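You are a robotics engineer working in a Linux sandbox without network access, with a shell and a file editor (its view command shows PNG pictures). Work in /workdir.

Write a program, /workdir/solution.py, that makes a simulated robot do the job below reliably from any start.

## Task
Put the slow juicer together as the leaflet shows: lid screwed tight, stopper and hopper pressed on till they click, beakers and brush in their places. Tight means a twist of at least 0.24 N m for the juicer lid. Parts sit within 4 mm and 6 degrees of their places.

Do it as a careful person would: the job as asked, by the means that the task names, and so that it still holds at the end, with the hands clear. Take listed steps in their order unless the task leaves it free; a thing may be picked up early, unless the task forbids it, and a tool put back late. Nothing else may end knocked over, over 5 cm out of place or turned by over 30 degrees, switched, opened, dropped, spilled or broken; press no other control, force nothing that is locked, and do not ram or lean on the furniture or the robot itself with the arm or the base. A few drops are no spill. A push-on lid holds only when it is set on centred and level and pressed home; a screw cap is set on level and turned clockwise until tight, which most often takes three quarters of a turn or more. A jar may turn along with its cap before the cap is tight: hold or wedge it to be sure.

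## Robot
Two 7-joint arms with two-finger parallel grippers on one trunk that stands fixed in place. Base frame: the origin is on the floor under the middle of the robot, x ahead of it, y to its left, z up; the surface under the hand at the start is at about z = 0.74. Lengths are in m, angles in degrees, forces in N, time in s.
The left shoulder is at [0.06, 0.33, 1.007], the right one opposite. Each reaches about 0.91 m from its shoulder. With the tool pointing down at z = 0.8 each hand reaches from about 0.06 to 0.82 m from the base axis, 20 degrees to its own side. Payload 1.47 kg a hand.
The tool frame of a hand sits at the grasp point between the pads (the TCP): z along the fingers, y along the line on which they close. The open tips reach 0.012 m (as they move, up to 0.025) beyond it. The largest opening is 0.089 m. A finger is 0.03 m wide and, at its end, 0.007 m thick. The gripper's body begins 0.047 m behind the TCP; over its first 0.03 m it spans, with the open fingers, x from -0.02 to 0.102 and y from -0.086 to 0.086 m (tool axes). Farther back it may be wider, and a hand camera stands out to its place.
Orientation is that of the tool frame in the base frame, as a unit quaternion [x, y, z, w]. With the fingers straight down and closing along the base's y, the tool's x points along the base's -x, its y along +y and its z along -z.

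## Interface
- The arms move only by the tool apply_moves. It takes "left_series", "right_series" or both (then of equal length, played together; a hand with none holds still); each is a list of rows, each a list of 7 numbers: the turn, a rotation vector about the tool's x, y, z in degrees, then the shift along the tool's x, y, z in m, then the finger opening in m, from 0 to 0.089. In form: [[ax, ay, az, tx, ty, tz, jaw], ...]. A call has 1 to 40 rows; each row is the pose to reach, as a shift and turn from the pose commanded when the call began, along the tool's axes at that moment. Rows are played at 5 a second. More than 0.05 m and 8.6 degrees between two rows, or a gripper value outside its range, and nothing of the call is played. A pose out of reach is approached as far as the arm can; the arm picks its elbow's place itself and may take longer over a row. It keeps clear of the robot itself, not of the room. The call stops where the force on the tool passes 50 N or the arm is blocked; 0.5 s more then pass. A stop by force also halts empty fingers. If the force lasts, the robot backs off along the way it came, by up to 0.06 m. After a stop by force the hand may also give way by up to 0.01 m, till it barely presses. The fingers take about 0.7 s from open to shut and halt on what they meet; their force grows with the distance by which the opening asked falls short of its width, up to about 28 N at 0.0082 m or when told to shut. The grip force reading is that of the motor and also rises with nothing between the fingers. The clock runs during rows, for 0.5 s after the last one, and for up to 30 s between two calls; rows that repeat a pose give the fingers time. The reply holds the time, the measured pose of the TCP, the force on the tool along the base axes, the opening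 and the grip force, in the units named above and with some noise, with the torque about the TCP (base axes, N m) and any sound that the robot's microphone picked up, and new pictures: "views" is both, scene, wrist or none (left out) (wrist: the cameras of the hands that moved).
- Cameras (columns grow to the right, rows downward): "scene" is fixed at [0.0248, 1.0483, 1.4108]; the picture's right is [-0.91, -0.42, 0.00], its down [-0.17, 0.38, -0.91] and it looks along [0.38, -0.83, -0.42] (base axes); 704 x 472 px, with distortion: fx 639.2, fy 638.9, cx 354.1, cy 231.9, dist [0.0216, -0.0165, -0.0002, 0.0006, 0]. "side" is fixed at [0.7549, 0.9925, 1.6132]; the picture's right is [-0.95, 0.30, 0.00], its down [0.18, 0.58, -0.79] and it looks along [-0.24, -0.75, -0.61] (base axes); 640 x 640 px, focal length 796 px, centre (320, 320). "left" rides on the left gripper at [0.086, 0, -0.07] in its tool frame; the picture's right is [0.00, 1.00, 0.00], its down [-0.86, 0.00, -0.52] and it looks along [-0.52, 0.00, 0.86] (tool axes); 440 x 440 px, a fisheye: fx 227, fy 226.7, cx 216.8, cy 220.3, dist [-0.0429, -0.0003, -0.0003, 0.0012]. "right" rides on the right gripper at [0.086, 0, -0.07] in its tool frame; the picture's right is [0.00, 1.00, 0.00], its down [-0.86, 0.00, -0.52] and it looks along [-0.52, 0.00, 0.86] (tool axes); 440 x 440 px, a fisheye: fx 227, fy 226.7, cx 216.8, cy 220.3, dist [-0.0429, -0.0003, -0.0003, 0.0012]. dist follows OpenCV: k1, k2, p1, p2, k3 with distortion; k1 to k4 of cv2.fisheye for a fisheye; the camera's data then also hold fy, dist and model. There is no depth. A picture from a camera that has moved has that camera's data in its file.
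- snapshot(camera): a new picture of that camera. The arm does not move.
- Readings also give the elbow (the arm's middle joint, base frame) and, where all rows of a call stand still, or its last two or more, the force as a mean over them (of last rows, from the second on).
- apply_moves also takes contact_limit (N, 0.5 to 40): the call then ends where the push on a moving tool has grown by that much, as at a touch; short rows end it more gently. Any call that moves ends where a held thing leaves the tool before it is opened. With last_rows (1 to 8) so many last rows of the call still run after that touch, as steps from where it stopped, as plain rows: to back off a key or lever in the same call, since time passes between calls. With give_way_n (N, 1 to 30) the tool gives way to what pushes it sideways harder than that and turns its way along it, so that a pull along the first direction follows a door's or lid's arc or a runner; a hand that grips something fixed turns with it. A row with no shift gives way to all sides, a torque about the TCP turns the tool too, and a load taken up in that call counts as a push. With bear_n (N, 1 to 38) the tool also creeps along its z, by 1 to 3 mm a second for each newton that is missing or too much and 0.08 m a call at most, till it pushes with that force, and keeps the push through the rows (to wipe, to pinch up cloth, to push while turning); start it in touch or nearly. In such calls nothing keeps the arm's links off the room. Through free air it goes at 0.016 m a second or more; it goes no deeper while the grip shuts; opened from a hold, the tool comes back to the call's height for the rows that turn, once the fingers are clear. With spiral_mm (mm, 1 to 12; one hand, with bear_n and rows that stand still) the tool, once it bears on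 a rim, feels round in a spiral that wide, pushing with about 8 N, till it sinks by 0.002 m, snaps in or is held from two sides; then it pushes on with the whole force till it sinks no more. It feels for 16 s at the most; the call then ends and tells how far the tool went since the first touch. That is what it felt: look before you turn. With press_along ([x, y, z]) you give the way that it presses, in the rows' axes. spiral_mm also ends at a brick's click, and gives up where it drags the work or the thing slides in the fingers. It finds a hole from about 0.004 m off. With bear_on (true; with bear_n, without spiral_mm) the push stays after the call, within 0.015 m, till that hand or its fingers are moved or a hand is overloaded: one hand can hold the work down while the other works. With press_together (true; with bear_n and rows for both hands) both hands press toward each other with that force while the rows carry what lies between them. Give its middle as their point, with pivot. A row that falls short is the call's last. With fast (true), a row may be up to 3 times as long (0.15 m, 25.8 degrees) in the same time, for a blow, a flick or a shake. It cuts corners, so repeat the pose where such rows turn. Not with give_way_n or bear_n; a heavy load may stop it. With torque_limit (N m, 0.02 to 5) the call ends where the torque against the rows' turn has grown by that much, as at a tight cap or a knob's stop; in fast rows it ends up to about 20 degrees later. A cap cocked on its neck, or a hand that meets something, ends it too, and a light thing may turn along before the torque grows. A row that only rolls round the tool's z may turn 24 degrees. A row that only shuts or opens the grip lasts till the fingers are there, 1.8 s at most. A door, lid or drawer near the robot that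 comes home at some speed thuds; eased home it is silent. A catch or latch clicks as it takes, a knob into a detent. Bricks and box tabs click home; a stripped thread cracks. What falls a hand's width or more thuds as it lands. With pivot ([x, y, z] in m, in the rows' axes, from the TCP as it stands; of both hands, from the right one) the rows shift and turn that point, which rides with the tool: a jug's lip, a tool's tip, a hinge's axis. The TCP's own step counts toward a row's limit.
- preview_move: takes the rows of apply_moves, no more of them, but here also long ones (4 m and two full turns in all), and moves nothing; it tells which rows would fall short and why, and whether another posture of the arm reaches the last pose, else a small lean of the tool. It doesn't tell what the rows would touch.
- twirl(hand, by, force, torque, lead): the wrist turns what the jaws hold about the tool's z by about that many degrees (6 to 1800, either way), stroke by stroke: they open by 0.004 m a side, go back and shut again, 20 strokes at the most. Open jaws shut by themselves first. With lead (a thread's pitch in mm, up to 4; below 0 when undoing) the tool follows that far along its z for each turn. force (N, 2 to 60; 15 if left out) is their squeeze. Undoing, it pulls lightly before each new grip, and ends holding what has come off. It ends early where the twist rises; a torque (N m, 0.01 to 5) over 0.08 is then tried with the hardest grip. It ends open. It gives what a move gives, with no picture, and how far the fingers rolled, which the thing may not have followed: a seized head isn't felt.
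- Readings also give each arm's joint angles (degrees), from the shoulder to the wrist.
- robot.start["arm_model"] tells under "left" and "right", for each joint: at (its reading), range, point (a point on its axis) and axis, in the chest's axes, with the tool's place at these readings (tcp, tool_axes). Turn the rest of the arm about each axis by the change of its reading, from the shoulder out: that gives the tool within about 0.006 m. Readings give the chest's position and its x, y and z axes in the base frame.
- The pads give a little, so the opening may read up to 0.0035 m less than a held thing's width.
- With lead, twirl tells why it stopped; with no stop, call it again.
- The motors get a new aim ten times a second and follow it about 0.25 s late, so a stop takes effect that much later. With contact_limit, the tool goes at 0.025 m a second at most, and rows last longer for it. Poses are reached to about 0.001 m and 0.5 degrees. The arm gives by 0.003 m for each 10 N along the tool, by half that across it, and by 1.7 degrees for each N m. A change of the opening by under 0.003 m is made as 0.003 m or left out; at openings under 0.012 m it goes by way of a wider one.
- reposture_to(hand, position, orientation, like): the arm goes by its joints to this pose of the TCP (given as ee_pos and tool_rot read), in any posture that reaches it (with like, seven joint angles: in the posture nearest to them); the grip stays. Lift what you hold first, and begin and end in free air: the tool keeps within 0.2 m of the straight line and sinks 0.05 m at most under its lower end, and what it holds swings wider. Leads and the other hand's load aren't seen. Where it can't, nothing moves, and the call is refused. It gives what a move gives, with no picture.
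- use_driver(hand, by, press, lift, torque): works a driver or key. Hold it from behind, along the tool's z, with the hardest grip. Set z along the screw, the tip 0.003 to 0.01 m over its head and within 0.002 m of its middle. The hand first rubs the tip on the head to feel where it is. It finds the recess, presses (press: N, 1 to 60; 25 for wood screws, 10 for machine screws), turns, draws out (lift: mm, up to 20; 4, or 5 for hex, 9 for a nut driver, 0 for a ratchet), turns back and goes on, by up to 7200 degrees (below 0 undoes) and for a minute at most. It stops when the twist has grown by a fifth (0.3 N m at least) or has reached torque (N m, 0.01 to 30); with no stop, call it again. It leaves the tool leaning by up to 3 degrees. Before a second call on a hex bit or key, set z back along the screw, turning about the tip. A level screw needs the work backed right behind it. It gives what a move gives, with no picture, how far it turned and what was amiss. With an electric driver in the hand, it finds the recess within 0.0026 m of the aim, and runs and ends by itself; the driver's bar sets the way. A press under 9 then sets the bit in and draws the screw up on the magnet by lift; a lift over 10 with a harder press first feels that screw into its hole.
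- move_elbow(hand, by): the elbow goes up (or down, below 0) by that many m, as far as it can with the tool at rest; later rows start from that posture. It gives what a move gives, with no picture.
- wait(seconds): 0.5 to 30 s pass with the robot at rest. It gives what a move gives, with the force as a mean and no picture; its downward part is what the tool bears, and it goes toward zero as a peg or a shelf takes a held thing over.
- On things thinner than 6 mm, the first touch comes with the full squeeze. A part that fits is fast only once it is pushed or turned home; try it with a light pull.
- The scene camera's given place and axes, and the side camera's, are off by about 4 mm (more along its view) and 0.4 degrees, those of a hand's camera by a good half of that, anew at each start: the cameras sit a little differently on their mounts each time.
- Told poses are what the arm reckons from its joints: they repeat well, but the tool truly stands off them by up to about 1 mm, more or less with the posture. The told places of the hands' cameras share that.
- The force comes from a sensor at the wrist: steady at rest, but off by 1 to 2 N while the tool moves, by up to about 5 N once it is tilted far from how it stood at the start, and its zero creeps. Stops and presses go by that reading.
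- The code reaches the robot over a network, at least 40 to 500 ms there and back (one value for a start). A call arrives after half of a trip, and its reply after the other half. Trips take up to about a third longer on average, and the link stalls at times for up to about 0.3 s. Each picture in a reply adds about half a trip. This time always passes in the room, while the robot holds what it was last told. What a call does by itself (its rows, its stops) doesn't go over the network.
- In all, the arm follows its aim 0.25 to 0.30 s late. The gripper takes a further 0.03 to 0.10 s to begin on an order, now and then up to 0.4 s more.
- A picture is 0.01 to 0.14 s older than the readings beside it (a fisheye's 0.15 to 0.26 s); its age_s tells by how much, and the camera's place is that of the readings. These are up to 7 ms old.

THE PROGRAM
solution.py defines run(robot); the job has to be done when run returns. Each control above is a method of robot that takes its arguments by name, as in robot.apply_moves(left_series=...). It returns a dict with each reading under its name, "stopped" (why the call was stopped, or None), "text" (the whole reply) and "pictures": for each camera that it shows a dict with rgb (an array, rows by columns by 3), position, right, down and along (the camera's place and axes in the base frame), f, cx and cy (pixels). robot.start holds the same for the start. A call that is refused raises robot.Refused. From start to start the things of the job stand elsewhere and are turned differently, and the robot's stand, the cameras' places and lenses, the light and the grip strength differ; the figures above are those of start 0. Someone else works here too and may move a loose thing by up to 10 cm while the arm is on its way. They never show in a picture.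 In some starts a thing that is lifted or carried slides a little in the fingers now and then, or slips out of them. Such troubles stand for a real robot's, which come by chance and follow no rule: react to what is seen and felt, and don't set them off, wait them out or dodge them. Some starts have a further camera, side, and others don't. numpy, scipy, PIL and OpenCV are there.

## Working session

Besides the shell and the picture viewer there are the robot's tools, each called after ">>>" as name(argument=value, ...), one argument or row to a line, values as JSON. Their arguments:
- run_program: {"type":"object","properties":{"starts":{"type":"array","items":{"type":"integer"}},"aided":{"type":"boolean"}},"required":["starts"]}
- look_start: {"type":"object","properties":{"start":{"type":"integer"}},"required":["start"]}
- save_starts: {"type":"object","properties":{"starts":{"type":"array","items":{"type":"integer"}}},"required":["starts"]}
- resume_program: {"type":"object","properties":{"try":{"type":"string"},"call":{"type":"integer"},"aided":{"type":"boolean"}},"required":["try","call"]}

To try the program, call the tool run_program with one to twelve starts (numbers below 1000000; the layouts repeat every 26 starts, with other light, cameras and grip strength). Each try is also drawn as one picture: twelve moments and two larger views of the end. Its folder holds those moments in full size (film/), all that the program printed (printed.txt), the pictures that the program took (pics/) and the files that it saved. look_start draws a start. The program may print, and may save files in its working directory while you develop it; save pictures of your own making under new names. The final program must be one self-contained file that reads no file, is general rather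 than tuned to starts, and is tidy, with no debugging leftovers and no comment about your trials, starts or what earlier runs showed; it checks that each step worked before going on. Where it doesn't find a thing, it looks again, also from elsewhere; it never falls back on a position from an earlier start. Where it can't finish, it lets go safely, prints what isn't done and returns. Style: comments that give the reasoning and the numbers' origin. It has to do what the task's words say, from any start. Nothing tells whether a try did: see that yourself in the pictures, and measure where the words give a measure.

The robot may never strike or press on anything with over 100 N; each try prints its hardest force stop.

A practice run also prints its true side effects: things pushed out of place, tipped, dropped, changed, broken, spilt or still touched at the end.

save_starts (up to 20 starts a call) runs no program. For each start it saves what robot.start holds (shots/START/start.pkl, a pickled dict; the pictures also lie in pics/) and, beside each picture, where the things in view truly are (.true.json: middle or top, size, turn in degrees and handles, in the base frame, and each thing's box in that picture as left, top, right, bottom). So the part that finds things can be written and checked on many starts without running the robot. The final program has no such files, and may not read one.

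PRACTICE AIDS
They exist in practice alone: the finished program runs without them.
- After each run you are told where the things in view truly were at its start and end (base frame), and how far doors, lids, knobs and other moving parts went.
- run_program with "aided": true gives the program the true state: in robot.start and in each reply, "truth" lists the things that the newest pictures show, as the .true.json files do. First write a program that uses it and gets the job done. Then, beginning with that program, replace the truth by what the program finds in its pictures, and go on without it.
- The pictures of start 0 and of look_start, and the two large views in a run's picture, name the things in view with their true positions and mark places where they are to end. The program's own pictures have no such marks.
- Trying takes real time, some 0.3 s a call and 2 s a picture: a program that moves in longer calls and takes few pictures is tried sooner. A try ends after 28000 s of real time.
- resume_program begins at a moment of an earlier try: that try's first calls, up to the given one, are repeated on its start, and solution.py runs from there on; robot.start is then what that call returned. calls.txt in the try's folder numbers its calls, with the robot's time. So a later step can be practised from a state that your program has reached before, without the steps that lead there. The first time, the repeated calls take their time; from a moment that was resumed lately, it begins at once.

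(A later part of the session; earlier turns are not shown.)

```bash
cd /workdir && cat src/70_job*; cat dev/hb.py; cat dev/ed.py; cat dev/ev2.py
```

```text
# ---------------------------------------------------------------------------
# The job
# ---------------------------------------------------------------------------

TRIES = 9                                 # for each part
TOUCH = 4                                 # N; the force reading wanders by 2 N on the move
FEEL = 2 * MM                             # a row this short ends gently at a touch
LID_TORQUE = 0.38                         # N m: the 0.24 asked for, and half as much again
LID_PITCH = 4                             # mm a turn: the lid sinks 2 mm in its half turn


class Job:
    def __init__(self, robot):
        self.robot, self.world = robot, World()
        self.arms = [Arm(robot, side, self.world) for side in ("left", "right")]
        self.arms[0].other, self.arms[1].other = self.arms[::-1]
        self.planner = Planner(self.world, self.arms)
        self.scout = Scout(self.world, self.arms, self.planner)
        self.fasteners = {STOPPER: self.press_stopper, LID: self.screw_lid, HOPPER: self.press_hopper}
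        self.misses = 0                   # tries at putting a part with the present grip

    # -- taking and letting go

    def enter(self, arm, tool):
        """Bring the open fingers round a part, feeling for anything in their way."""
        if not arm.move(tool @ shift(z=-BACK), tool, contact_limit=TOUCH + 2):
            arm.move(arm.aim @ shift(z=-BACK))
            raise Setback("the fingers met something")

    def leave(self, arm, jaw):
        if arm.held:
            self.world.at[arm.held], arm.held = arm.T @ arm.hold, None
        arm.set_jaw(jaw)
        back = arm.aim @ shift(z=-BACK)
        if not arm.move(back, step=0.012):            # a call also ends where the fingers come free
            arm.move(back, contact_limit=TOUCH)

    def lift(self, part, option):
        world, grip = self.world, option.grip
        arm, k = self.planner.begin([option], grip.open)
        view = arm.look()
        self.scout.confirm(view, part, 6)
        if not self.scout.review([view], but=part):
            raise Setback("something has been moved")
        back = world.at[part] @ grip.tools[k] @ shift(z=-BACK)
        if apart(back, arm.aim)[0] > 0.03:
            arm.move(back, contact_limit=TOUCH + 2)
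            self.scout.confirm(arm.look(), part, 4)
        self.enter(arm, world.at[part] @ grip.tools[k])
        arm.set_jaw(0)
        if not max(grip.width - 7 * MM, grip.width / 2) < arm.width < grip.width + 7 * MM:
            self.leave(arm, grip.open)
            raise Setback(f"the fingers missed the {part.name}")
        T = world.at.pop(part)
        arm.held, arm.grip, arm.hold, self.misses = part, grip, inverse(arm.T) @ T, 0
        arm.move(shift(z=rise_from(part, T)) @ arm.aim, step=7 * MM)
        return arm

    def take(self, part):
        """Take a part so that it can go on its seat, setting it down for new grips if need be."""
        for _ in range(0 if self.world.buried(part) else 3):
            option, place = self.planner.first_move(part)
            if option is None:
                break
            arm = self.lift(part, option)
            if place is None:
                return arm
            self.set_aside(arm, [place])
        self.world.lose(part, self.world.at[part])
        raise Setback(f"no hand can get at the {part.name}")

    def hover(self, arm, target, spin_cost, height):
        """Carry the held part to a height over a target. Gives the spin chosen, or None."""
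        planner, tools = self.planner, target @ SPINS @ inverse(arm.hold)
        paths, cost = planner.grip_visits(arm.held, arm.grip, target, shift(z=2 * MM) @ tools)
        paths[:, -1] = shift(z=height) @ tools
        # It is better if the camera sees the spot where the part has to go in.
        eyes, mouth = carry(paths[:, -1], CAMERA_AT)[:, 0], target[:3, 3] + (arm.held.meets + 2 * MM) * UP
        paths, cost = paths[:, ::-1], cost + spin_cost + 3 * self.world.hiders(mouth, eyes)
        if not (options := planner.options(paths, cost, [arm])):
            return None
        arm.other.rest()
        k, way = planner.carriage(arm, paths, cost, [option.index for option in options])
        if way is None:
            _, k = planner.begin(options, 0)
        elif not arm.move(*way):
            arm.move(shift(z=LOW) @ arm.aim)
            raise Setback(f"the {arm.held.name} met something on its way")
        return SPINS[k]

    def set_aside(self, arm, places=()):
        part = arm.held
        for place in (*places, *self.world.places_aside(part)):
            spin = self.hover(arm, shift(z=SET_DOWN) @ place, aside_costs(part, place), LOW - SET_DOWN)
            if spin is not None:
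                self.scout.see_held(arm, arm.look())
                tool = place @ spin @ inverse(arm.hold)
                arm.move(shift(z=0.02) @ tool, shift(z=-0.01) @ tool, step=FEEL, contact_limit=TOUCH)
                self.leave(arm, arm.grip.open)
                self.world.at[part] = place @ spin
                return
        raise Setback(f"no way to set the {part.name} down")

    def put(self, arm):
        world, part = self.world, arm.held

        def tool():
            return shift(z=part.proud + part.drop) @ world.seat(part) @ spin @ inverse(arm.hold)

        def stuck(by=3.5 * MM):
            return arm.T[2, 3] - tool()[2, 3] > by

        self.misses += 1
        free = part.free - part.drop
        for _ in range(3):
            spin = self.hover(arm, shift(z=part.proud + part.drop) @ world.seat(part), spin_costs(part), free)
            if spin is None:
                raise Setback(f"the {part.name} sits askew in the fingers")
            # Part and host are measured in one picture, so the camera's own error drops out.
            before, view = tool(), arm.look()
            self.scout.see_held(arm, view)
            self.scout.confirm(view, part.host, 2)
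            if np.less(apart(before, tool()), (4 * MM, 4)).all():
                break
        arm.clicked = False
        arm.move(shift(z=free - 8 * MM) @ tool())
        if arm.move(shift(z=part.meets - part.drop + 6 * MM) @ tool(), contact_limit=TOUCH):
            arm.move(shift(z=0 if part.drop else -5 * MM) @ tool(), step=FEEL, contact_limit=TOUCH)
        if stuck():
            self.scout.see_held(arm, arm.look())
        if stuck():
            arm.bear_down(4)
        if stuck():
            arm.bear_down(6, spiral_mm=4)
        # A part that jams half way in for the second time may settle once the fingers let go.
        if stuck() and (self.misses < 2 or stuck(part.meets / 2)):
            arm.move(shift(z=free + tool()[2, 3] - arm.T[2, 3]) @ arm.aim, step=0.008)
            raise Setback(f"the {part.name} does not go down")
        if arm.clicked:
            world.fastened |= {part} & {STOPPER, HOPPER}
        self.leave(arm, arm.grip.open)
        self.scout.check_place([arm.look()], part, self.scout.resting_place(part) @ spin)

    # -- fastening

    def touch(self, arm, tool):
        arm.move(shift(z=0.012) @ tool, contact_limit=TOUCH)
        if arm.move(shift(z=-8 * MM) @ tool, step=FEEL, contact_limit=TOUCH - 1):
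            self.leave(arm, arm.jaw)
            raise Setback("the fingertips found nothing to press on")

    def press_home(self, arm, tool):
        """Press harder and harder until it clicks; push fits take up to about 35 N."""
        arm.clicked = False
        self.touch(arm, tool)
        for newtons in (12, 20, 29, 38):
            if not arm.clicked:
                arm.bear_down(newtons)
        self.leave(arm, arm.jaw)
        if not arm.clicked:
            raise Setback("no click was heard")

    def press_stopper(self):
        """The spout overhangs the base, so the other hand holds the bowl's far side down."""
        planner = self.planner
        presses, press_cost = planner.touch_visits(STOPPER, ON_STOPPER)
        holds, hold_cost = planner.touch_visits(BOWL, ON_BOWL)
        hold_cost -= ON_BOWL.tools[:, 0, 3] / 0.02              # the longer the lever, the better
        pairs = []
        for press in planner.options(presses, press_cost, self.arms):
            pairs += [(press, hold) for hold in planner.options(holds, hold_cost, [press.arm.other], press.q)[:1]]
            if len(pairs) == 8:
                break
        if not pairs:
            raise Setback("there is no room for both hands")
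        press, hold = min(pairs, key=lambda pair: pair[0].cost + pair[1].cost)
        planner.begin([hold], 0)
        press.arm.set_jaw(0)
        press.arm.travel(press.q)
        self.touch(hold.arm, holds[hold.index, 2])
        try:
            # 38 N at 22 mm outside the bowl's foot is matched by 15 N even at its side.
            hold.arm.bear_down(15, bear_on=True)
            self.press_home(press.arm, presses[press.index, 2])
        finally:
            self.leave(hold.arm, 0)
        return press.arm

    def press_hopper(self):
        paths, cost = self.planner.touch_visits(HOPPER, IN_HOPPER)
        arm, k = self.planner.begin(self.planner.options(paths, cost, self.arms), IN_HOPPER.jaw)
        self.scout.confirm(arm.look(), HOPPER, 2)
        self.press_home(arm, self.world.at[HOPPER] @ IN_HOPPER.tools[k])
        return arm

    def twirl_lid(self, *angles, **thread):
        """Turn the lid by its chute; the lug in the base's fork holds the bowl. Gives the replies."""
        grip, replies = LID.grips[0], []
        tools = grip.tools[grip.rank == 0]                      # those along the lid's axis
        paths = visits(self.world.at[LID] @ tools, grip.open)
        options = self.planner.options(paths, np.zeros(len(paths)), self.arms)
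        arm, k = self.planner.begin(options, grip.open)
        self.scout.confirm(arm.look(), LID, 2)
        self.enter(arm, self.world.at[LID] @ tools[k])
        for angle in angles:
            arm.call("twirl", None, hand=arm.side, by=angle, **thread)
            replies.append(arm.text)
        arm.jaw = arm.width
        self.leave(arm, grip.open)
        return arm, replies

    def screw_lid(self):
        """A second turn tries the twist once more with a fresh grip, after any play has gone."""
        arm, (first, second) = self.twirl_lid(720, 45, torque=LID_TORQUE, lead=LID_PITCH)
        self.world.fastened.add(LID)
        # The thread takes half a turn; a lid that binds within a quarter is cocked.
        if "rose to the torque" not in second or float(re.search(r"rolled: (\S+)", first)[1]) < 90:
            self.world.fitted.discard(LID)
            raise Setback("the lid did not screw down tight")
        return arm

    def turn_brush(self, grip, tools, angle):
        """Turn the standing brush by an angle with one of these tool poses, if a hand can."""
        T, arc = self.world.at[BRUSH], np.array([turn("z", angle * k / 4) for k in range(1, 5)])
        turned = T @ arc @ tools[:, None]
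        paths = np.hstack([visits(T @ tools, grip.open)[:, :3], turned, turned[:, -1:] @ shift(z=-BACK)])
        cost = self.planner.hand_cost(BRUSH, paths, grip.open, grip.open)
        if options := self.planner.options(paths, cost, self.arms):
            arm, k = self.planner.begin(options, grip.open)
            self.enter(arm, paths[k, 2])
            arm.set_jaw(0)
            arm.move(*paths[k, 3:-1], contact_limit=2 * TOUCH)
            T = T @ turn("z", yaw_of(inverse(T) @ arm.T @ inverse(tools[k])))
            self.leave(arm, grip.open)
            self.scout.check_place([arm.look()], BRUSH, T)
        return bool(options)

    def face_brush(self):
        """The socket takes the brush any way round; the leaflet has its bristles to the back.

        It is gentlest to turn it by its head, with the pads on the flat sides.
        """
        grips = (BRUSH_HEAD, BRUSH_HEAD.tools[::6]), (BRUSH.grips[0], BRUSH.grips[0].tools)
        for _ in range(7):
            wrong = yaw_of(inverse(self.world.seat(BRUSH)) @ self.world.at[BRUSH])
            if abs(wrong) < 3 or not any(self.turn_brush(*grip, np.clip(-wrong, -most, most))
                                         for most, grip in product((105, 40), grips)):
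                break

    # -- the whole

    def assemble(self, part):
        """One try at bringing a part home, from whatever state things are in."""
        world = self.world
        for lost in (BASE, *STEPS):
            if lost in world.lost and (lost not in world.missing or lost in (BASE, part)):
                self.scout.hunt(lost)
        holder = next((arm for arm in self.arms if arm.held), None)
        if holder and (holder.held is not part or self.misses >= 2):
            holder = self.set_aside(holder)
        if part not in world.fitted:
            if part is LID and part in world.fastened:
                self.twirl_lid(-360, lead=-LID_PITCH)
            world.fastened.discard(part)
            self.put(holder or self.take(part))
        if part in self.fasteners and part not in world.fastened:
            arm = self.fasteners[part]()
            world.fastened.add(part)
            self.scout.check_place([arm.look()], part, shift(z=-part.proud) @ world.at[part])

    def finish(self):
        """Set the brush straight, and look the whole juicer over from three sides."""
        self.face_brush()
        views = []
        for _ in range(3):
            views = self.scout.look_at(self.world.at[BOWL][:3, 3], views)
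        self.scout.inspect(views)

    def undone(self):
        return [part for part in STEPS if part not in self.world.fitted
                or part in self.fasteners and part not in self.world.fastened]

    def attempt(self, action, *arguments):
        """Tells whether the action went through."""
        try:
            action(*arguments)
        except (Setback, self.robot.Refused) as setback:
            print(f"Setback: {setback}")
            return False
        return True

    def work(self):
        """Always the first step that is not done, until all are or one has used up its tries."""
        tries = Counter()
        while tries[part := next(iter(self.undone()), None)] < TRIES:
            self.planner.whim = max(0, tries[part] - 1)
            tries[part] += 1
            if part:
                self.attempt(self.assemble, part)
            elif self.attempt(self.finish):
                break

    def run(self):
        if any(self.attempt(self.scout.survey) for _ in range(3)):
            self.work()
        for arm in self.arms:
            if arm.held:
                self.attempt(self.set_aside, arm)
            self.attempt(arm.rest)
        undone = ", ".join(part.name for part in self.undone())
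        print(f"Not done: {undone}" if undone else "The juicer is put together.")


def run(robot):
    Job(robot).run()
# hunts in the logs, for offline tests
exec(open('/workdir/dev/show.py').read())
def world_of(l):
    w=World(); w.at={ALL[n]:T for n,T in l['at'].items()}; w.fitted={ALL[n] for n in l['fitted']}; w.fastened={ALL[n] for n in l['fastened']}; w.wall,w.leaflet=l['wall'],l['leaflet']; w.lost={ALL[n]:T for n,T in l['lost'].items()}; return w
def hunts(runs):
    out=[]
    for run in runs:
        L=load(run); seen=set()
        for i,l in enumerate(L):
            for n,T in l.get('lost',{}).items():
                if i and n not in L[i-1]['lost']:
                    ls=[]
                    for m in L[i:]:
                        if n not in m['lost'] or not np.allclose(m['lost'][n],T): break
                        if m['file']: ls.append(m)
                    t=next((t for m in L[i:i+30] if (t:=true_of(ALL[n],m['truth'] or [{'name':''}]))),None)
                    key=(n,tuple(np.round(t['centre'],2))) if t else None
                    if ls and t and key not in seen: seen.add(key); out.append(dict(id=f"{run}#{l['n']}",part=ALL[n],ls=ls,t=t,lost=T))
    return out
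HR=['22.13','22.15','22.16','22.17','22.18','22.19']
def sub(f,a,b,n=1):
    import glob
    f=glob.glob(f'/workdir/src/{f}*')[0] if f[:2].isdigit() else '/workdir/'+f
    s=open(f).read(); assert s.count(a)>=1,(f,a); assert n==0 or s.count(a)==n,(f,a,s.count(a)); open(f,'w').write(s.replace(a,b))
def span(f,a,z,b):
    """replace from the start of a up to (not including) z"""
    import glob
    f=glob.glob(f'/workdir/src/{f}*')[0] if f[:2].isdigit() else '/workdir/'+f
    s=open(f).read(); assert s.count(a)==1,(f,a,s.count(a)); i=s.index(a); j=s.index(z,i+1) if z else len(s); open(f,'w').write(s[:i]+b+s[j:])
# ev2.py RUN [START..] : very compact event stream
import sys,re,glob
short=lambda n:n.replace(' beaker','').split()[-1]
for d in sorted(glob.glob(f'/workdir/runs/{int(sys.argv[1]):03d}_start*'),key=lambda d:int(d.split('start')[1])):
    if sys.argv[2:] and d.split('start')[1] not in sys.argv[2:]: continue
    o=[]; n=0
    for l in open(d+'/printed.txt'):
        if m:=re.match(r' +#(\d+)',l):
            n=m[1]
            if 'spiral_mm' in l: o.append(f'spiral#{n}')
            if re.search('force on the tool passed|blocked|overload|crack',l): o.append(f'!!{l.split("} ")[-1][:80]}#{n}')
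        elif m:=re.match(r'DROP (.*) at \d+ low=(\d+) xy=\[ *(\S+) +(\S+)\]',l.replace(' ]',']')): o.append(f"\n  DROP#{n} {short(m[1])} h{m[2]} ({float(m[3]):.0f},{float(m[4]):.0f})")
        elif m:=re.match(r'HUNT (.*) c=\[([^]]*)\].* tilt=([\d.]+)( \| err=\[([^]]*)\].*ttilt=(\d+))?',l):
            o.append(f"found {short(m[1])}({','.join('%.0f'%float(x) for x in m[2].split())})t{float(m[3]):.0f}"+(f"/{m[6]} e{max(abs(float(x)) for x in m[5].split()):.0f}" if m[4] else ''))
        elif l.startswith('Setback'):
            if not('slipped' in l and o and 'DROP' in o[-1]): o.append(f'#{n}['+re.sub('the |juicer |juicing |spout |food |cleaning |foam | beaker| frame| cone| out of the fingers|hand can get at ','',l[9:].strip())[:50]+']')
        elif m:=re.match(r'PLAN (.*) cost=.* (\w)\w+ grip=(\d) pitch=(\d+)(.*RELAY.*tilt=(\d+))?',l):
            if m[5] or m[3]!='0': o.append(f"{m[2]}g{m[3]}p{m[4]}"+(f">t{m[6]}" if m[5] else ''))
        elif l.startswith('PLAN carriage'): o.append('joint')
        elif re.match(r'GIVEN|Not done|The juicer|Trace|\w*Error|REFUSED|DROP',l): o.append(l.strip()[:70])
    print('==',d.split('/')[-1],' '.join(o))
```

```bash
cd /workdir && cat dev/show.py && echo ------- && cat dev/p1.py && echo ------- && cat dev/p2.py && echo ------ && cat dev/fake.py && echo ----- && cat dev/at.py && echo ---- && cat dev/resume.py && cat dev/go.py
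```

```text
# show.py run i j k ... : wrist pictures (index into the run's log) with the believed edges drawn
import sys,glob; sys.path.insert(0,'/workdir/dev')
from common import truth,start,sheet,loadpics
for f in sorted(glob.glob('/workdir/src/*.py'))+['/workdir/dev/hooks.py']: exec(compile(open(f).read(),f,'exec'))
import json
def load(run):
    run,_,st=str(run).partition('.')
    d=glob.glob(f'/workdir/runs/{int(run):03d}_start{st or "*"}')[0]; L=pickle.load(open(d+'/log.pkl','rb'))
    fs=[f for f in sorted(glob.glob(d+'/pics/*.png')) if f.endswith(('left.png','right.png'))]
    pos=[np.array(json.load(open(f[:-4]+'.json'))['position']) for f in fs]; i=0
    for l in L:
        while i<len(fs) and norm(pos[i]-l['cam']['position'])>2e-4: i+=1
        l['file']=fs[i] if i<len(fs) else None; i+=1
    return L
def view_of(l,mount=None):
    return View(dict(l['cam'],rgb=cv2.imread(l['file'])[...,::-1].copy()),l['mount'] if mount is None else mount,l['tool'],hand_balls(l['jaw']))
def scene_of(l):
    at={ALL[n]:T for n,T in l['at'].items()}
    if l['held']: at[ALL[l['held']]]=l['tool']@l['hold']
    return at
def draw(v,at,parts=None,k=1.5,focus=None,size=None,mask=True):
    size=size or int(440*k); c=np.array([220,220.])
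    if focus is not None:
        a=v.project(carry(at[focus],focus.solid.points)); c=(a.min(0)+a.max(0))/2; k=size/((a.max(0)-a.min(0)).max()+24)
    M=np.array([[-k,0,size/2+k*c[0]],[0,-k,size/2+k*c[1]]])
    im=cv2.warpAffine(v.picture['rgb'][...,::-1],M,(size,size),flags=cv2.INTER_CUBIC); im=(255*(im/255.)**0.75).astype(np.uint8)
    if mask: cv2.drawContours(im,cv2.findContours(np.uint8(cv2.warpAffine(v.usable,M,(size,size))>.5),cv2.RETR_LIST,cv2.CHAIN_APPROX_NONE)[0],-1,(255,0,255))
    for p in (at if parts is None else parts):
        P,D=v.edges(p.solid,at[p],[(o.solid,T) for o,T in at.items() if o is not p])
        if len(P):
            for q in v.project(carry(at[p],P))@M[:,:2].T+M[:,2]: cv2.circle(im,(int(round(q[0]*8)),int(round(q[1]*8))),6,(0,255,255),-1,cv2.LINE_AA,3)
    return im
if __name__=='__main__' and sys.argv[0].endswith('show.py'):
    L=load(sys.argv[1]); ims=[]
    for i in map(int,sys.argv[2:]):
        l=L[i]; im=draw(view_of(l),scene_of(l),k=1.4); cv2.putText(im,f"{i%len(L)} #{l['n']}",(4,16),0,0.6,(0,255,0)); ims.append(im)
    sheet(ims,min(3,len(ims)))
-------
exec(open('/workdir/dev/fake.py').read()); blind()
for n in map(int,sys.argv[1:]) if len(sys.argv)>1 else range(26):
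    r,j=make(n); out.clear(); t0=time.time()
    for p in STEPS:
        if p not in j.world.at: out.append(p.name[-4:]+':?'); j.world.at[p]=j.world.seat(p); j.world.fitted.add(p)
        try: j.assemble(p); p is BRUSH and j.face_brush()
        except Setback as e:
            out.append(f'[{p.name}: {e}]')
            for a in j.arms: a.held=None
            j.world.at[p]=j.world.seat(p); j.world.fitted.add(p); j.world.lost={}
    print(n,' '.join(out),'byaw=%.0f'%yaw_of(inverse(j.world.seat(BRUSH))@j.world.at[BRUSH]),f'T={r.t:.0f} calls={r.calls} cpu={time.time()-t0:.0f}',flush=True)
-------
# p2.py N part... : can a dropped part be got from random resting poses?
exec(open('/workdir/dev/fake.py').read()); blind()
rng=np.random.default_rng(1); N=int(sys.argv[1])
for p in [q for q in STEPS if not sys.argv[2:] or any(a in q.name for a in sys.argv[2:])]:
  for rest in p.rests:
    ok=0; bad=[]; t0=time.time(); lifts=[]
    for i in range(N):
        n=rng.integers(26); r,j=make(n); w=j.world
        for q in STEPS[:STEPS.index(p)]: w.at[q]=w.seat(q); w.fitted.add(q)
        while True:
            xy=w.at[p][:2,3]+rng.random()*(w.seat(p)-w.at[p])[:2,3]+rng.normal(size=2)*(0.07 if is_lying(rest) else 0.02); h=rng.random()*360
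            T=shift(*xy)@turn('z',h)@rest
            if p is BOWL and is_lying(rest): T=T@turn('z',90)
            P=carry(T,p.solid.points)
            if min(s.distance(carry(inverse(A),P)).min() for s,A in w.things(p)+[(LEAFLET,w.leaflet)])>0.001 and P[:,1].min()>w.wall and .2<xy[0]<.81: break
        w.at[p]=T; out.clear()
        try: j.put(j.take(p)); ok+=1; lifts.append(sum(':' in o for o in out))
        except Setback as e:
            gap=min((s.solid.distance(carry(inverse(A),P)).min(),s.name[-4:]) for s,A in w.at.items() if s is not p)
            bad.append(f"L{n}({xy[0]:.2f},{xy[1]:.2f})h{h:.0f} {gap[1]}{gap[0]*1e3:.0f}"+('' if 'no hand can get at the' in str(e) and not out else f" {out} {e}"))
    print(f"{p.name} tilt {tilt_of(rest):.0f}: {ok}/{N} lifts {np.mean(lifts or [0]):.1f} {(time.time()-t0)/N:.0f}s",'; '.join(bad[:6]),flush=True)
------
# kinematic stand-in for the robot: tests the planner offline
import sys,glob; sys.path.insert(0,'/workdir/dev')
from common import truth,start,sheet,loadpics
for f in sorted(glob.glob('/workdir/src/*.py'))+['/workdir/dev/hooks.py']: exec(compile(open(f).read(),f,'exec'))
class Fake:
    class Refused(Exception): pass
    def __init__(s,n):
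        s.start=start(n); s.K={k:Chain(s.start,k) for k in ('left','right')}; s.q={k:s.K[k].rest for k in s.K}; s.w={k:OPEN for k in s.K}; s.t=0; s.job=None; s.calls=0; s.width=0.02
    def T(s,k): return s.K[k].forward(s.q[k][None])[0][0]
    def rep(s):
        r=dict(stopped=None,text='',time=s.t); s.calls+=1
        for k in s.K:
            T=s.T(k); r.update({k+'_ee_pos':T[:3,3],k+'_tool_rot':Rotation.from_matrix(T[:3,:3]).as_quat(),k+'_joint angles':np.degrees(s.q[k]),k+'_width':s.w[k],k+'_wrist_force':[0,0,0],k+'_torque':[0,0,0]})
        return r
    def wait(s,seconds): s.t+=seconds; return s.rep()
    def reposture_to(s,hand,position,orientation,like):
        s.t+=1.2+np.abs(np.radians(like)-s.q[hand]).max()/0.9; s.q[hand]=np.radians(like); return s.rep()
    def twirl(s,**kw): s.t+=15; return dict(s.rep(),text='rolled: 180 rose to the torque')
    def apply_moves(s,**kw):
        for k in s.K:
            if k+'_series' in kw:
                T=s.T(k)
                for row in kw[k+'_series']:
                    q,ok=s.K[k].solve(s.q[k][None],(T@small(np.r_[row[3:6],np.radians(row[:3])]))[None],rounds=9); s.q[k]=q[0]; s.t+=0.2
                    if not ok[0]: print('   !! short')
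                    s.w[k]=max(row[6],s.width if row[6]==0 else 0)
        s.t+=0.5; return dict(s.rep(),stopped='touch' if kw.get('contact_limit')==3 else None,text='heard: snap' if kw.get('bear_n',0)>10 else '')
def make(n):
    r=Fake(n); j=Job(r); tr=truth(n)
    for p in ALL.values():
        t=true_of(p,tr)
        if t:
            j.world.at[p]=T=true_pose(p,t)
            if p is not BRUSH: T[2,3]=TABLE
    y=[t for t in tr if t['name']=='juicer leaflet']
    y=y[0]['centre'][1] if y else {15:-.08,19:-.08,13:-.13,14:-.13,22:-.13}.get(n,-.03)
    j.world.leaflet=standing(0.815,y)@LEAFLET_LEAN; j.world.wall=y-0.47
    j.world.fitted.add(BASE)
    return r,j

class Seen:
    def __init__(s,views,part,T,*a): s.T=T; s.sure=s.shown=True; s.merit=1
def blind():
    Arm.look=lambda s:s.wait(); globals().update(sight_resting=Seen,sight_either=Seen); Scout.review=lambda *a,**k:True
    lift=Job.lift
    def f(j,p,o): j.robot.width=o.grip.width; out.append(f"{p.name.split()[0 if 'beaker' in p.name else -1][:3]}:{o.arm.side[0]}{180-tilt_of(o.grip.tools[o.index]):.0f}"+'*'*p.grips.index(o.grip)+f"/{o.cost:.0f}"); return lift(j,p,o)
    Job.lift=f
    wrap_method(Job,'turn_brush',lambda j,r,dt,g,t,a: r and out.append(f'turn{"H" if g is BRUSH_HEAD else ""}{a:.0f}'))
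    wrap_method(Planner,'carriage',lambda j,r,dt,*a: r[1] is None and out.append('(joint)'))
out=[]
-----
# at.py RUN.START#CALL ... : the looks at (or just after) these calls
exec(open('/workdir/dev/show.py').read())
ims=[]
for a in sys.argv[1:]:
    run,n=a.rstrip('r').split('#'); L=load(run); l=[l for l in L if l['n']>=int(n) and l['file']][0]
    im=draw(view_of(l),scene_of(l),[] if a[-1]=='r' else None,k=1.2,mask=False); cv2.putText(im,f"{run}#{l['n']}",(4,16),0,0.6,(0,255,0)); ims.append(im)
sheet(ims,min(3,len(ims)))
----
# resume.py RUN.START CALL extra.py : dev build that goes on from the look with that call number; extra.py defines go_on(job, arm)
import sys,glob,pickle,base64,os
run,st=map(int,sys.argv[1].split('.')); L=pickle.load(open(f'/workdir/runs/{run:03d}_start{st}/log.pkl','rb'))
l=[l for l in L if l['n']==int(sys.argv[2])][0]; l.setdefault('fastened',[n for n in l['fitted'] if n[-3:] in ('per','lid')]); l.setdefault('grip',0)
st=pickle.load(open(f"/workdir/shots/{st if os.path.exists(f'/workdir/shots/{st}') else st%26}/start.pkl",'rb')); st={k:st[k] for k in ('arm_model','chest position','chest axes')}
os.system(f'/workdir/dev/build.sh dev {sys.argv[3]}')
open('/workdir/solution.py','a').write(f"\nRESUME = {base64.b64encode(pickle.dumps((l,st)))!r}\n")

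def go_on(job, arm):
    job.scout.survey = lambda: None
    job.run()
```

```bash
cd /workdir && python dev/ev2.py 22; python dev/ev2.py 21; python dev/ev2.py 20; python dev/ev2.py 19
```

```text
== 022_start13 
  DROP#53 pulp h37 (523,-295) found pulp(579,-333,775)t77/77 e1 rg1p90>t90 
  DROP#119 sieve h112 (563,-22) found sieve(471,-5,854)t24/65 e78 #134[sieve is not where it was] found sieve(549,-10,776)t66/65 e1 
  DROP#178 bowl h172 (592,-115) found bowl(493,61,902)t158/35 e219 #190[no bowl] found bowl(501,-62,1084)t88/35 e184 REFUSED reposture_to it found no way there; nothing moved {'hand': 'le REFUSED reposture_to it found no way there; nothing moved {'hand': 'le #210[bowl is not where it was] Traceback (most recent call last):
== 022_start15 
  DROP#36 juice h49 (500,35) found juice(531,161,888)t131/18 e124 found brush(462,-56,748)t90/90 e2 #65[juice is not where it was] found juice(409,238,904)t118/18 e201 lg1p60 #82[juice is not where it was] found juice(482,318,1011)t91/18 e280 #102[juice is not where it was] found juice(364,359,1067)t137/18 e322 REFUSED reposture_to it found no way there; nothing moved {'hand': 'le REFUSED reposture_to it found no way there; nothing moved {'hand': 'le #121[juice is not where it was] found juice(490,36,786)t162/18 e5 lg1p135>t90 
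  DROP#190 pulp h121 (519,-155) found pulp(458,-163,775)t0/0 e1 
  DROP#234 sieve h102 (592,14) found sieve(599,18,836)t0/0 e1 spiral#263 #264[sieve does not go down] spiral#274 #275[sieve does not go down] spiral#301 #302[sieve does not go down] spiral#312 #313[sieve does not go down] spiral#339 #340[sieve does not go down] GIVEN UP foam sieve [[0.592, 0.014, 0.836], 0] 
  DROP#360 bowl h121 (594,59) found bowl(562,122,777)t6/6 e21 
  DROP#402 stopper h149 (683,-107) found stopper(771,-53,750)t85/85 e1 #413[no stopper] found stopper(771,-54,750)t85/85 e1 #426[no stopper] found stopper(771,-53,750)t85/85 e1 #437[no stopper] found stopper(771,-53,750)t85/85 e1 #454[no stopper] found stopper(770,-54,750)t85/85 e1 #465[no stopper] GIVEN UP spout stopper [[0.77, -0.053, 0.75], 85] found stopper(771,-53,750)t85/85 e1 
  DROP#485 frame h187 (589,-82) found frame(509,257,770)t0/0 e1 found sieve(405,274,765)t64/65 e1 
  DROP#548 cone h198 (588,-81) found cone(722,-180,787)t43/0 e132 rg0p60>t0 #565[strainer is not where it was] found cone(590,-83,893)t0/0 e1 
  DROP#584 auger h208 (588,-81) found auger(196,-418,799)t129/0 e393 #630[no auger] found auger(204,-463,885)t53/0 e385 #643[auger is not where it was] #689[bowl is not in its place] #730[wiper is nowhere to be seen] found stopper(770,-54,750)t85/85 e1 #741[no bowl] found bowl(672,3,1043)t150/0 e167 #752[no bowl] found bowl(831,-229,785)t60/0 e247 #772[no bowl] GIVEN UP juicing bowl [[0.584, -0.073, 0.876], 0] found bowl(584,-73,875)t2/0 e1 #783[no auger] found auger(190,-533,1008)t92/0 e452 #804[auger is not where it was] GIVEN UP auger [[0.589, -0.081, 0.903], 0] found auger(188,-470,861)t176/0 e400 #815[no brush] found brush(464,-56,748)t90/90 e1 #827[no brush] found brush(464,-58,748)t90/90 e0 #839[no brush] found brush(464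,-57,748)t90/90 e0 #852[no brush] found brush(465,-58,748)t90/90 e1 #863[no brush] found brush(463,-56,748)t90/90 e1 #878[no brush] GIVEN UP cleaning brush [[0.464, -0.057, 0.748], 90] Traceback (most recent call last): KeyError: <<run_path>.Part object at 0x7fe747185a90>
== 022_start16 
  DROP#35 juice h61 (444,112) found juice(360,90,769)t90/90 e0 lg1p60 spiral#68 #69[juice does not go down] spiral#78 #79[juice does not go down] 
  DROP#114 pulp h48 (543,-174) found pulp(553,-234,769)t90/90 e0 rg1p60 
  DROP#182 bowl h37 (615,244) found bowl(627,246,771)t0/0 e1 
  DROP#229 stopper h125 (561,69) found stopper(560,70,763)t3/0 e0 rg1p45 
  DROP#289 frame h73 (532,-212) found frame(743,-195,770)t180/180 e0 rg1p135>t88 
  DROP#351 cone h37 (456,-155) found cone(456,-154,776)t0/0 e1 
  DROP#390 auger h106 (722,-86) found auger(723,-92,782)t0/0 e0 
  DROP#499 pusher h296 (596,-26) found pusher(904,-186,762)t100/0 e307 #527[no pusher] found pusher(846,-167,777)t140/0 e249 #555[no pusher] found pusher(764,-231,845)t138/0 e204 #564[no pusher] found pusher(596,-25,998)t0/0 e2 The juicer is put together.
== 022_start17 
  DROP#37 juice h38 (589,65) found juice(591,64,787)t0/0 e1 
  DROP#84 sieve h109 (521,80) found sieve(522,80,766)t0/0 e1 
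  DROP#150 stopper h145 (566,45) found stopper(550,44,770)t140/86 e8 lg1p135>t85 #167[stopper is not where it was] found stopper(554,40,761)t82/86 e1 #184[no stopper] found stopper(550,41,768)t128/86 e6 #199[no stopper] found stopper(554,40,762)t85/86 e0 #212[no stopper] found stopper(554,39,761)t85/86 e1 #223[no stopper] GIVEN UP spout stopper [[0.554, 0.04, 0.762], 86] found stopper(554,40,762)t76/86 e0 spiral#337 lg1p70 #404[no clear way for right arm] #404[no clear way for right arm] #404[no clear way for right arm] #404[no clear way for right arm] The juicer is put together.
== 022_start18 
  DROP#34 juice h36 (491,69) found juice(471,73,775)t0/0 e1 
  DROP#77 pulp h36 (561,-160) DROP failed #79[still held] 
  DROP#184 frame h206 (566,-138) found frame(532,-488,780)t106/106 e1 rg1p150>t88 
  DROP#277 auger h208 (586,-49) found auger(586,-48,902)t0/0 e0 
  DROP#339 lid h192 (661,-156) found lid(729,-87,781)t119/119 e1 #350[no lid] found lid(729,-87,781)t119/119 e1 #360[no lid] found lid(730,-85,779)t119/119 e2 #373[no lid] found lid(729,-86,781)t119/119 e0 #386[no lid] found lid(729,-87,781)t119/119 e1 #397[no lid] GIVEN UP juicer lid [[0.729, -0.086, 0.781], 119] found lid(729,-87,781)t119/119 e1 
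  DROP#420 brush h37 (460,-71) found brush(481,-69,748)t90/90 e3 rg1p90>t90 #445[fingers met something] rg1p90>t90 #454[fingers met something] lg1p90>t90 #467[fingers met something] lg1p90>t90 #476[fingers met something] rg1p90>t90 #488[fingers met something] GIVEN UP cleaning brush [[0.481, -0.069, 0.751], 90] The juicer is put together.
== 022_start19 
  DROP#75 sieve h102 (605,22) found sieve(604,23,818)t0/0 e1 
  DROP#99 bowl h120 (614,64) found bowl(633,152,774)t4/3 e2 
  DROP#175 frame h189 (588,-88) found frame(594,-72,888)t0/0 e1 
  DROP#268 lid h37 (678,-358) found lid(700,-368,788)t0/0 e0 
  DROP#321 hopper h80 (695,57) found hopper(692,97,761)t0/0 e2 #343[hopper is not where it was] found hopper(642,163,761)t0/0 e1 
  DROP#397 pusher h311 (628,-18) found pusher(783,-20,761)t83/83 e6 rg1p45 #425[pusher slipped] found pusher(691,-50,761)t83/83 e1 #437[no pusher] found pusher(847,-216,769)t144/83 e166 #448[no pusher] found pusher(751,-286,865)t133/83 e236 #457[no pusher] found pusher(710,-188,941)t143/83 e179 rg1p90>t83 #472[pusher is not where it was] GIVEN UP food pusher [[0.692, -0.05, 0.762], 83] found pusher(836,-218,787)t131/83 e168 
  DROP#500 brush h61 (508,-115) found brush(501,17,844)t27/66 e94 #524[brush is not where it was] found brush(517,-77,774)t64/66 e2 The juicer is put together.
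== 021_start7 #119[fingers met something] #128[fingers met something] spiral#154 #167[stopper is not in its place] lg1p45 #178[fingers missed stopper] #178[no stopper] found stopper(685,41,750)t85/85 e2 #191[no stopper] found stopper(685,41,750)t85/85 e2 #202[no stopper] found stopper(685,41,750)t85/85 e2 #212[no stopper] found stopper(685,41,750)t85/85 e2 #221[no stopper] Not done: spout stopper, wiper frame, strainer cone, auger, juicer lid
== 021_start8 #92[bowl is not where it was] found bowl(715,339,771)t0/0 e2 The juicer is put together.
== 021_start9 The juicer is put together.
== 021_start10 spiral#312 The juicer is put together.
== 021_start11 The juicer is put together.
== 021_start12 #54[pulp slipped] found pulp(608,-127,791)t9/9 e1 spiral#332 The juicer is put together.
== 020_start3 #122[stopper slipped] found stopper(644,104,763)t83/85 e1 lg1p45 spiral#153 #183[fingers missed wiper] #186[wiper is not where it was] found frame(461,-295,770)t0/0 e0 spiral#269 spiral#338 #339[pusher does not go down] spiral#349 #350[pusher does not go down] #351[pusher slipped] found pusher(388,126,761)t83/83 e1 spiral#385 The juicer is put together.
== 020_start4 #114[stopper is not where it was] found stopper(433,326,750)t0/0 e2 rg0p0>t0 #384[lid is not in its place] found hopper(643,29,1001)t0/0 e2 found pusher(175,392,766)t116/0 e469 #441[no it] #441[no it] #441[no it] #441[no it] #441[no it] #441[no it] #441[no it] #441[no it] Not done: juicer lid, juicer hopper, food pusher
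== 020_start5 spiral#226 spiral#296 #297[pusher does not go down] spiral#307 #308[pusher does not go down] spiral#333 #334[pusher does not go down] spiral#344 #345[pusher does not go down] spiral#370 #371[pusher does not go down] spiral#381 #382[pusher does not go down] spiral#410 #411[pusher does not go down] spiral#421 #422[pusher does not go down] The juicer is put together.
== 020_start6 #76[sieve slipped] #77[right arm was held up on its way] found sieve(612,71,829)t26/26 e1 spiral#240 The juicer is put together.
== 019_start1 #194[auger slipped] found auger(788,-129,767)t78/77 e1 rg1p80>t0 The juicer is put together.
== 019_start2 joint REFUSED reposture_to it found no way there; nothing moved {'hand': 'le spiral#206 #207[auger does not go down] spiral#219 #220[auger does not go down] #231[auger is not where it was] found auger(413,240,767)t78/76 e1 The juicer is put together.
```

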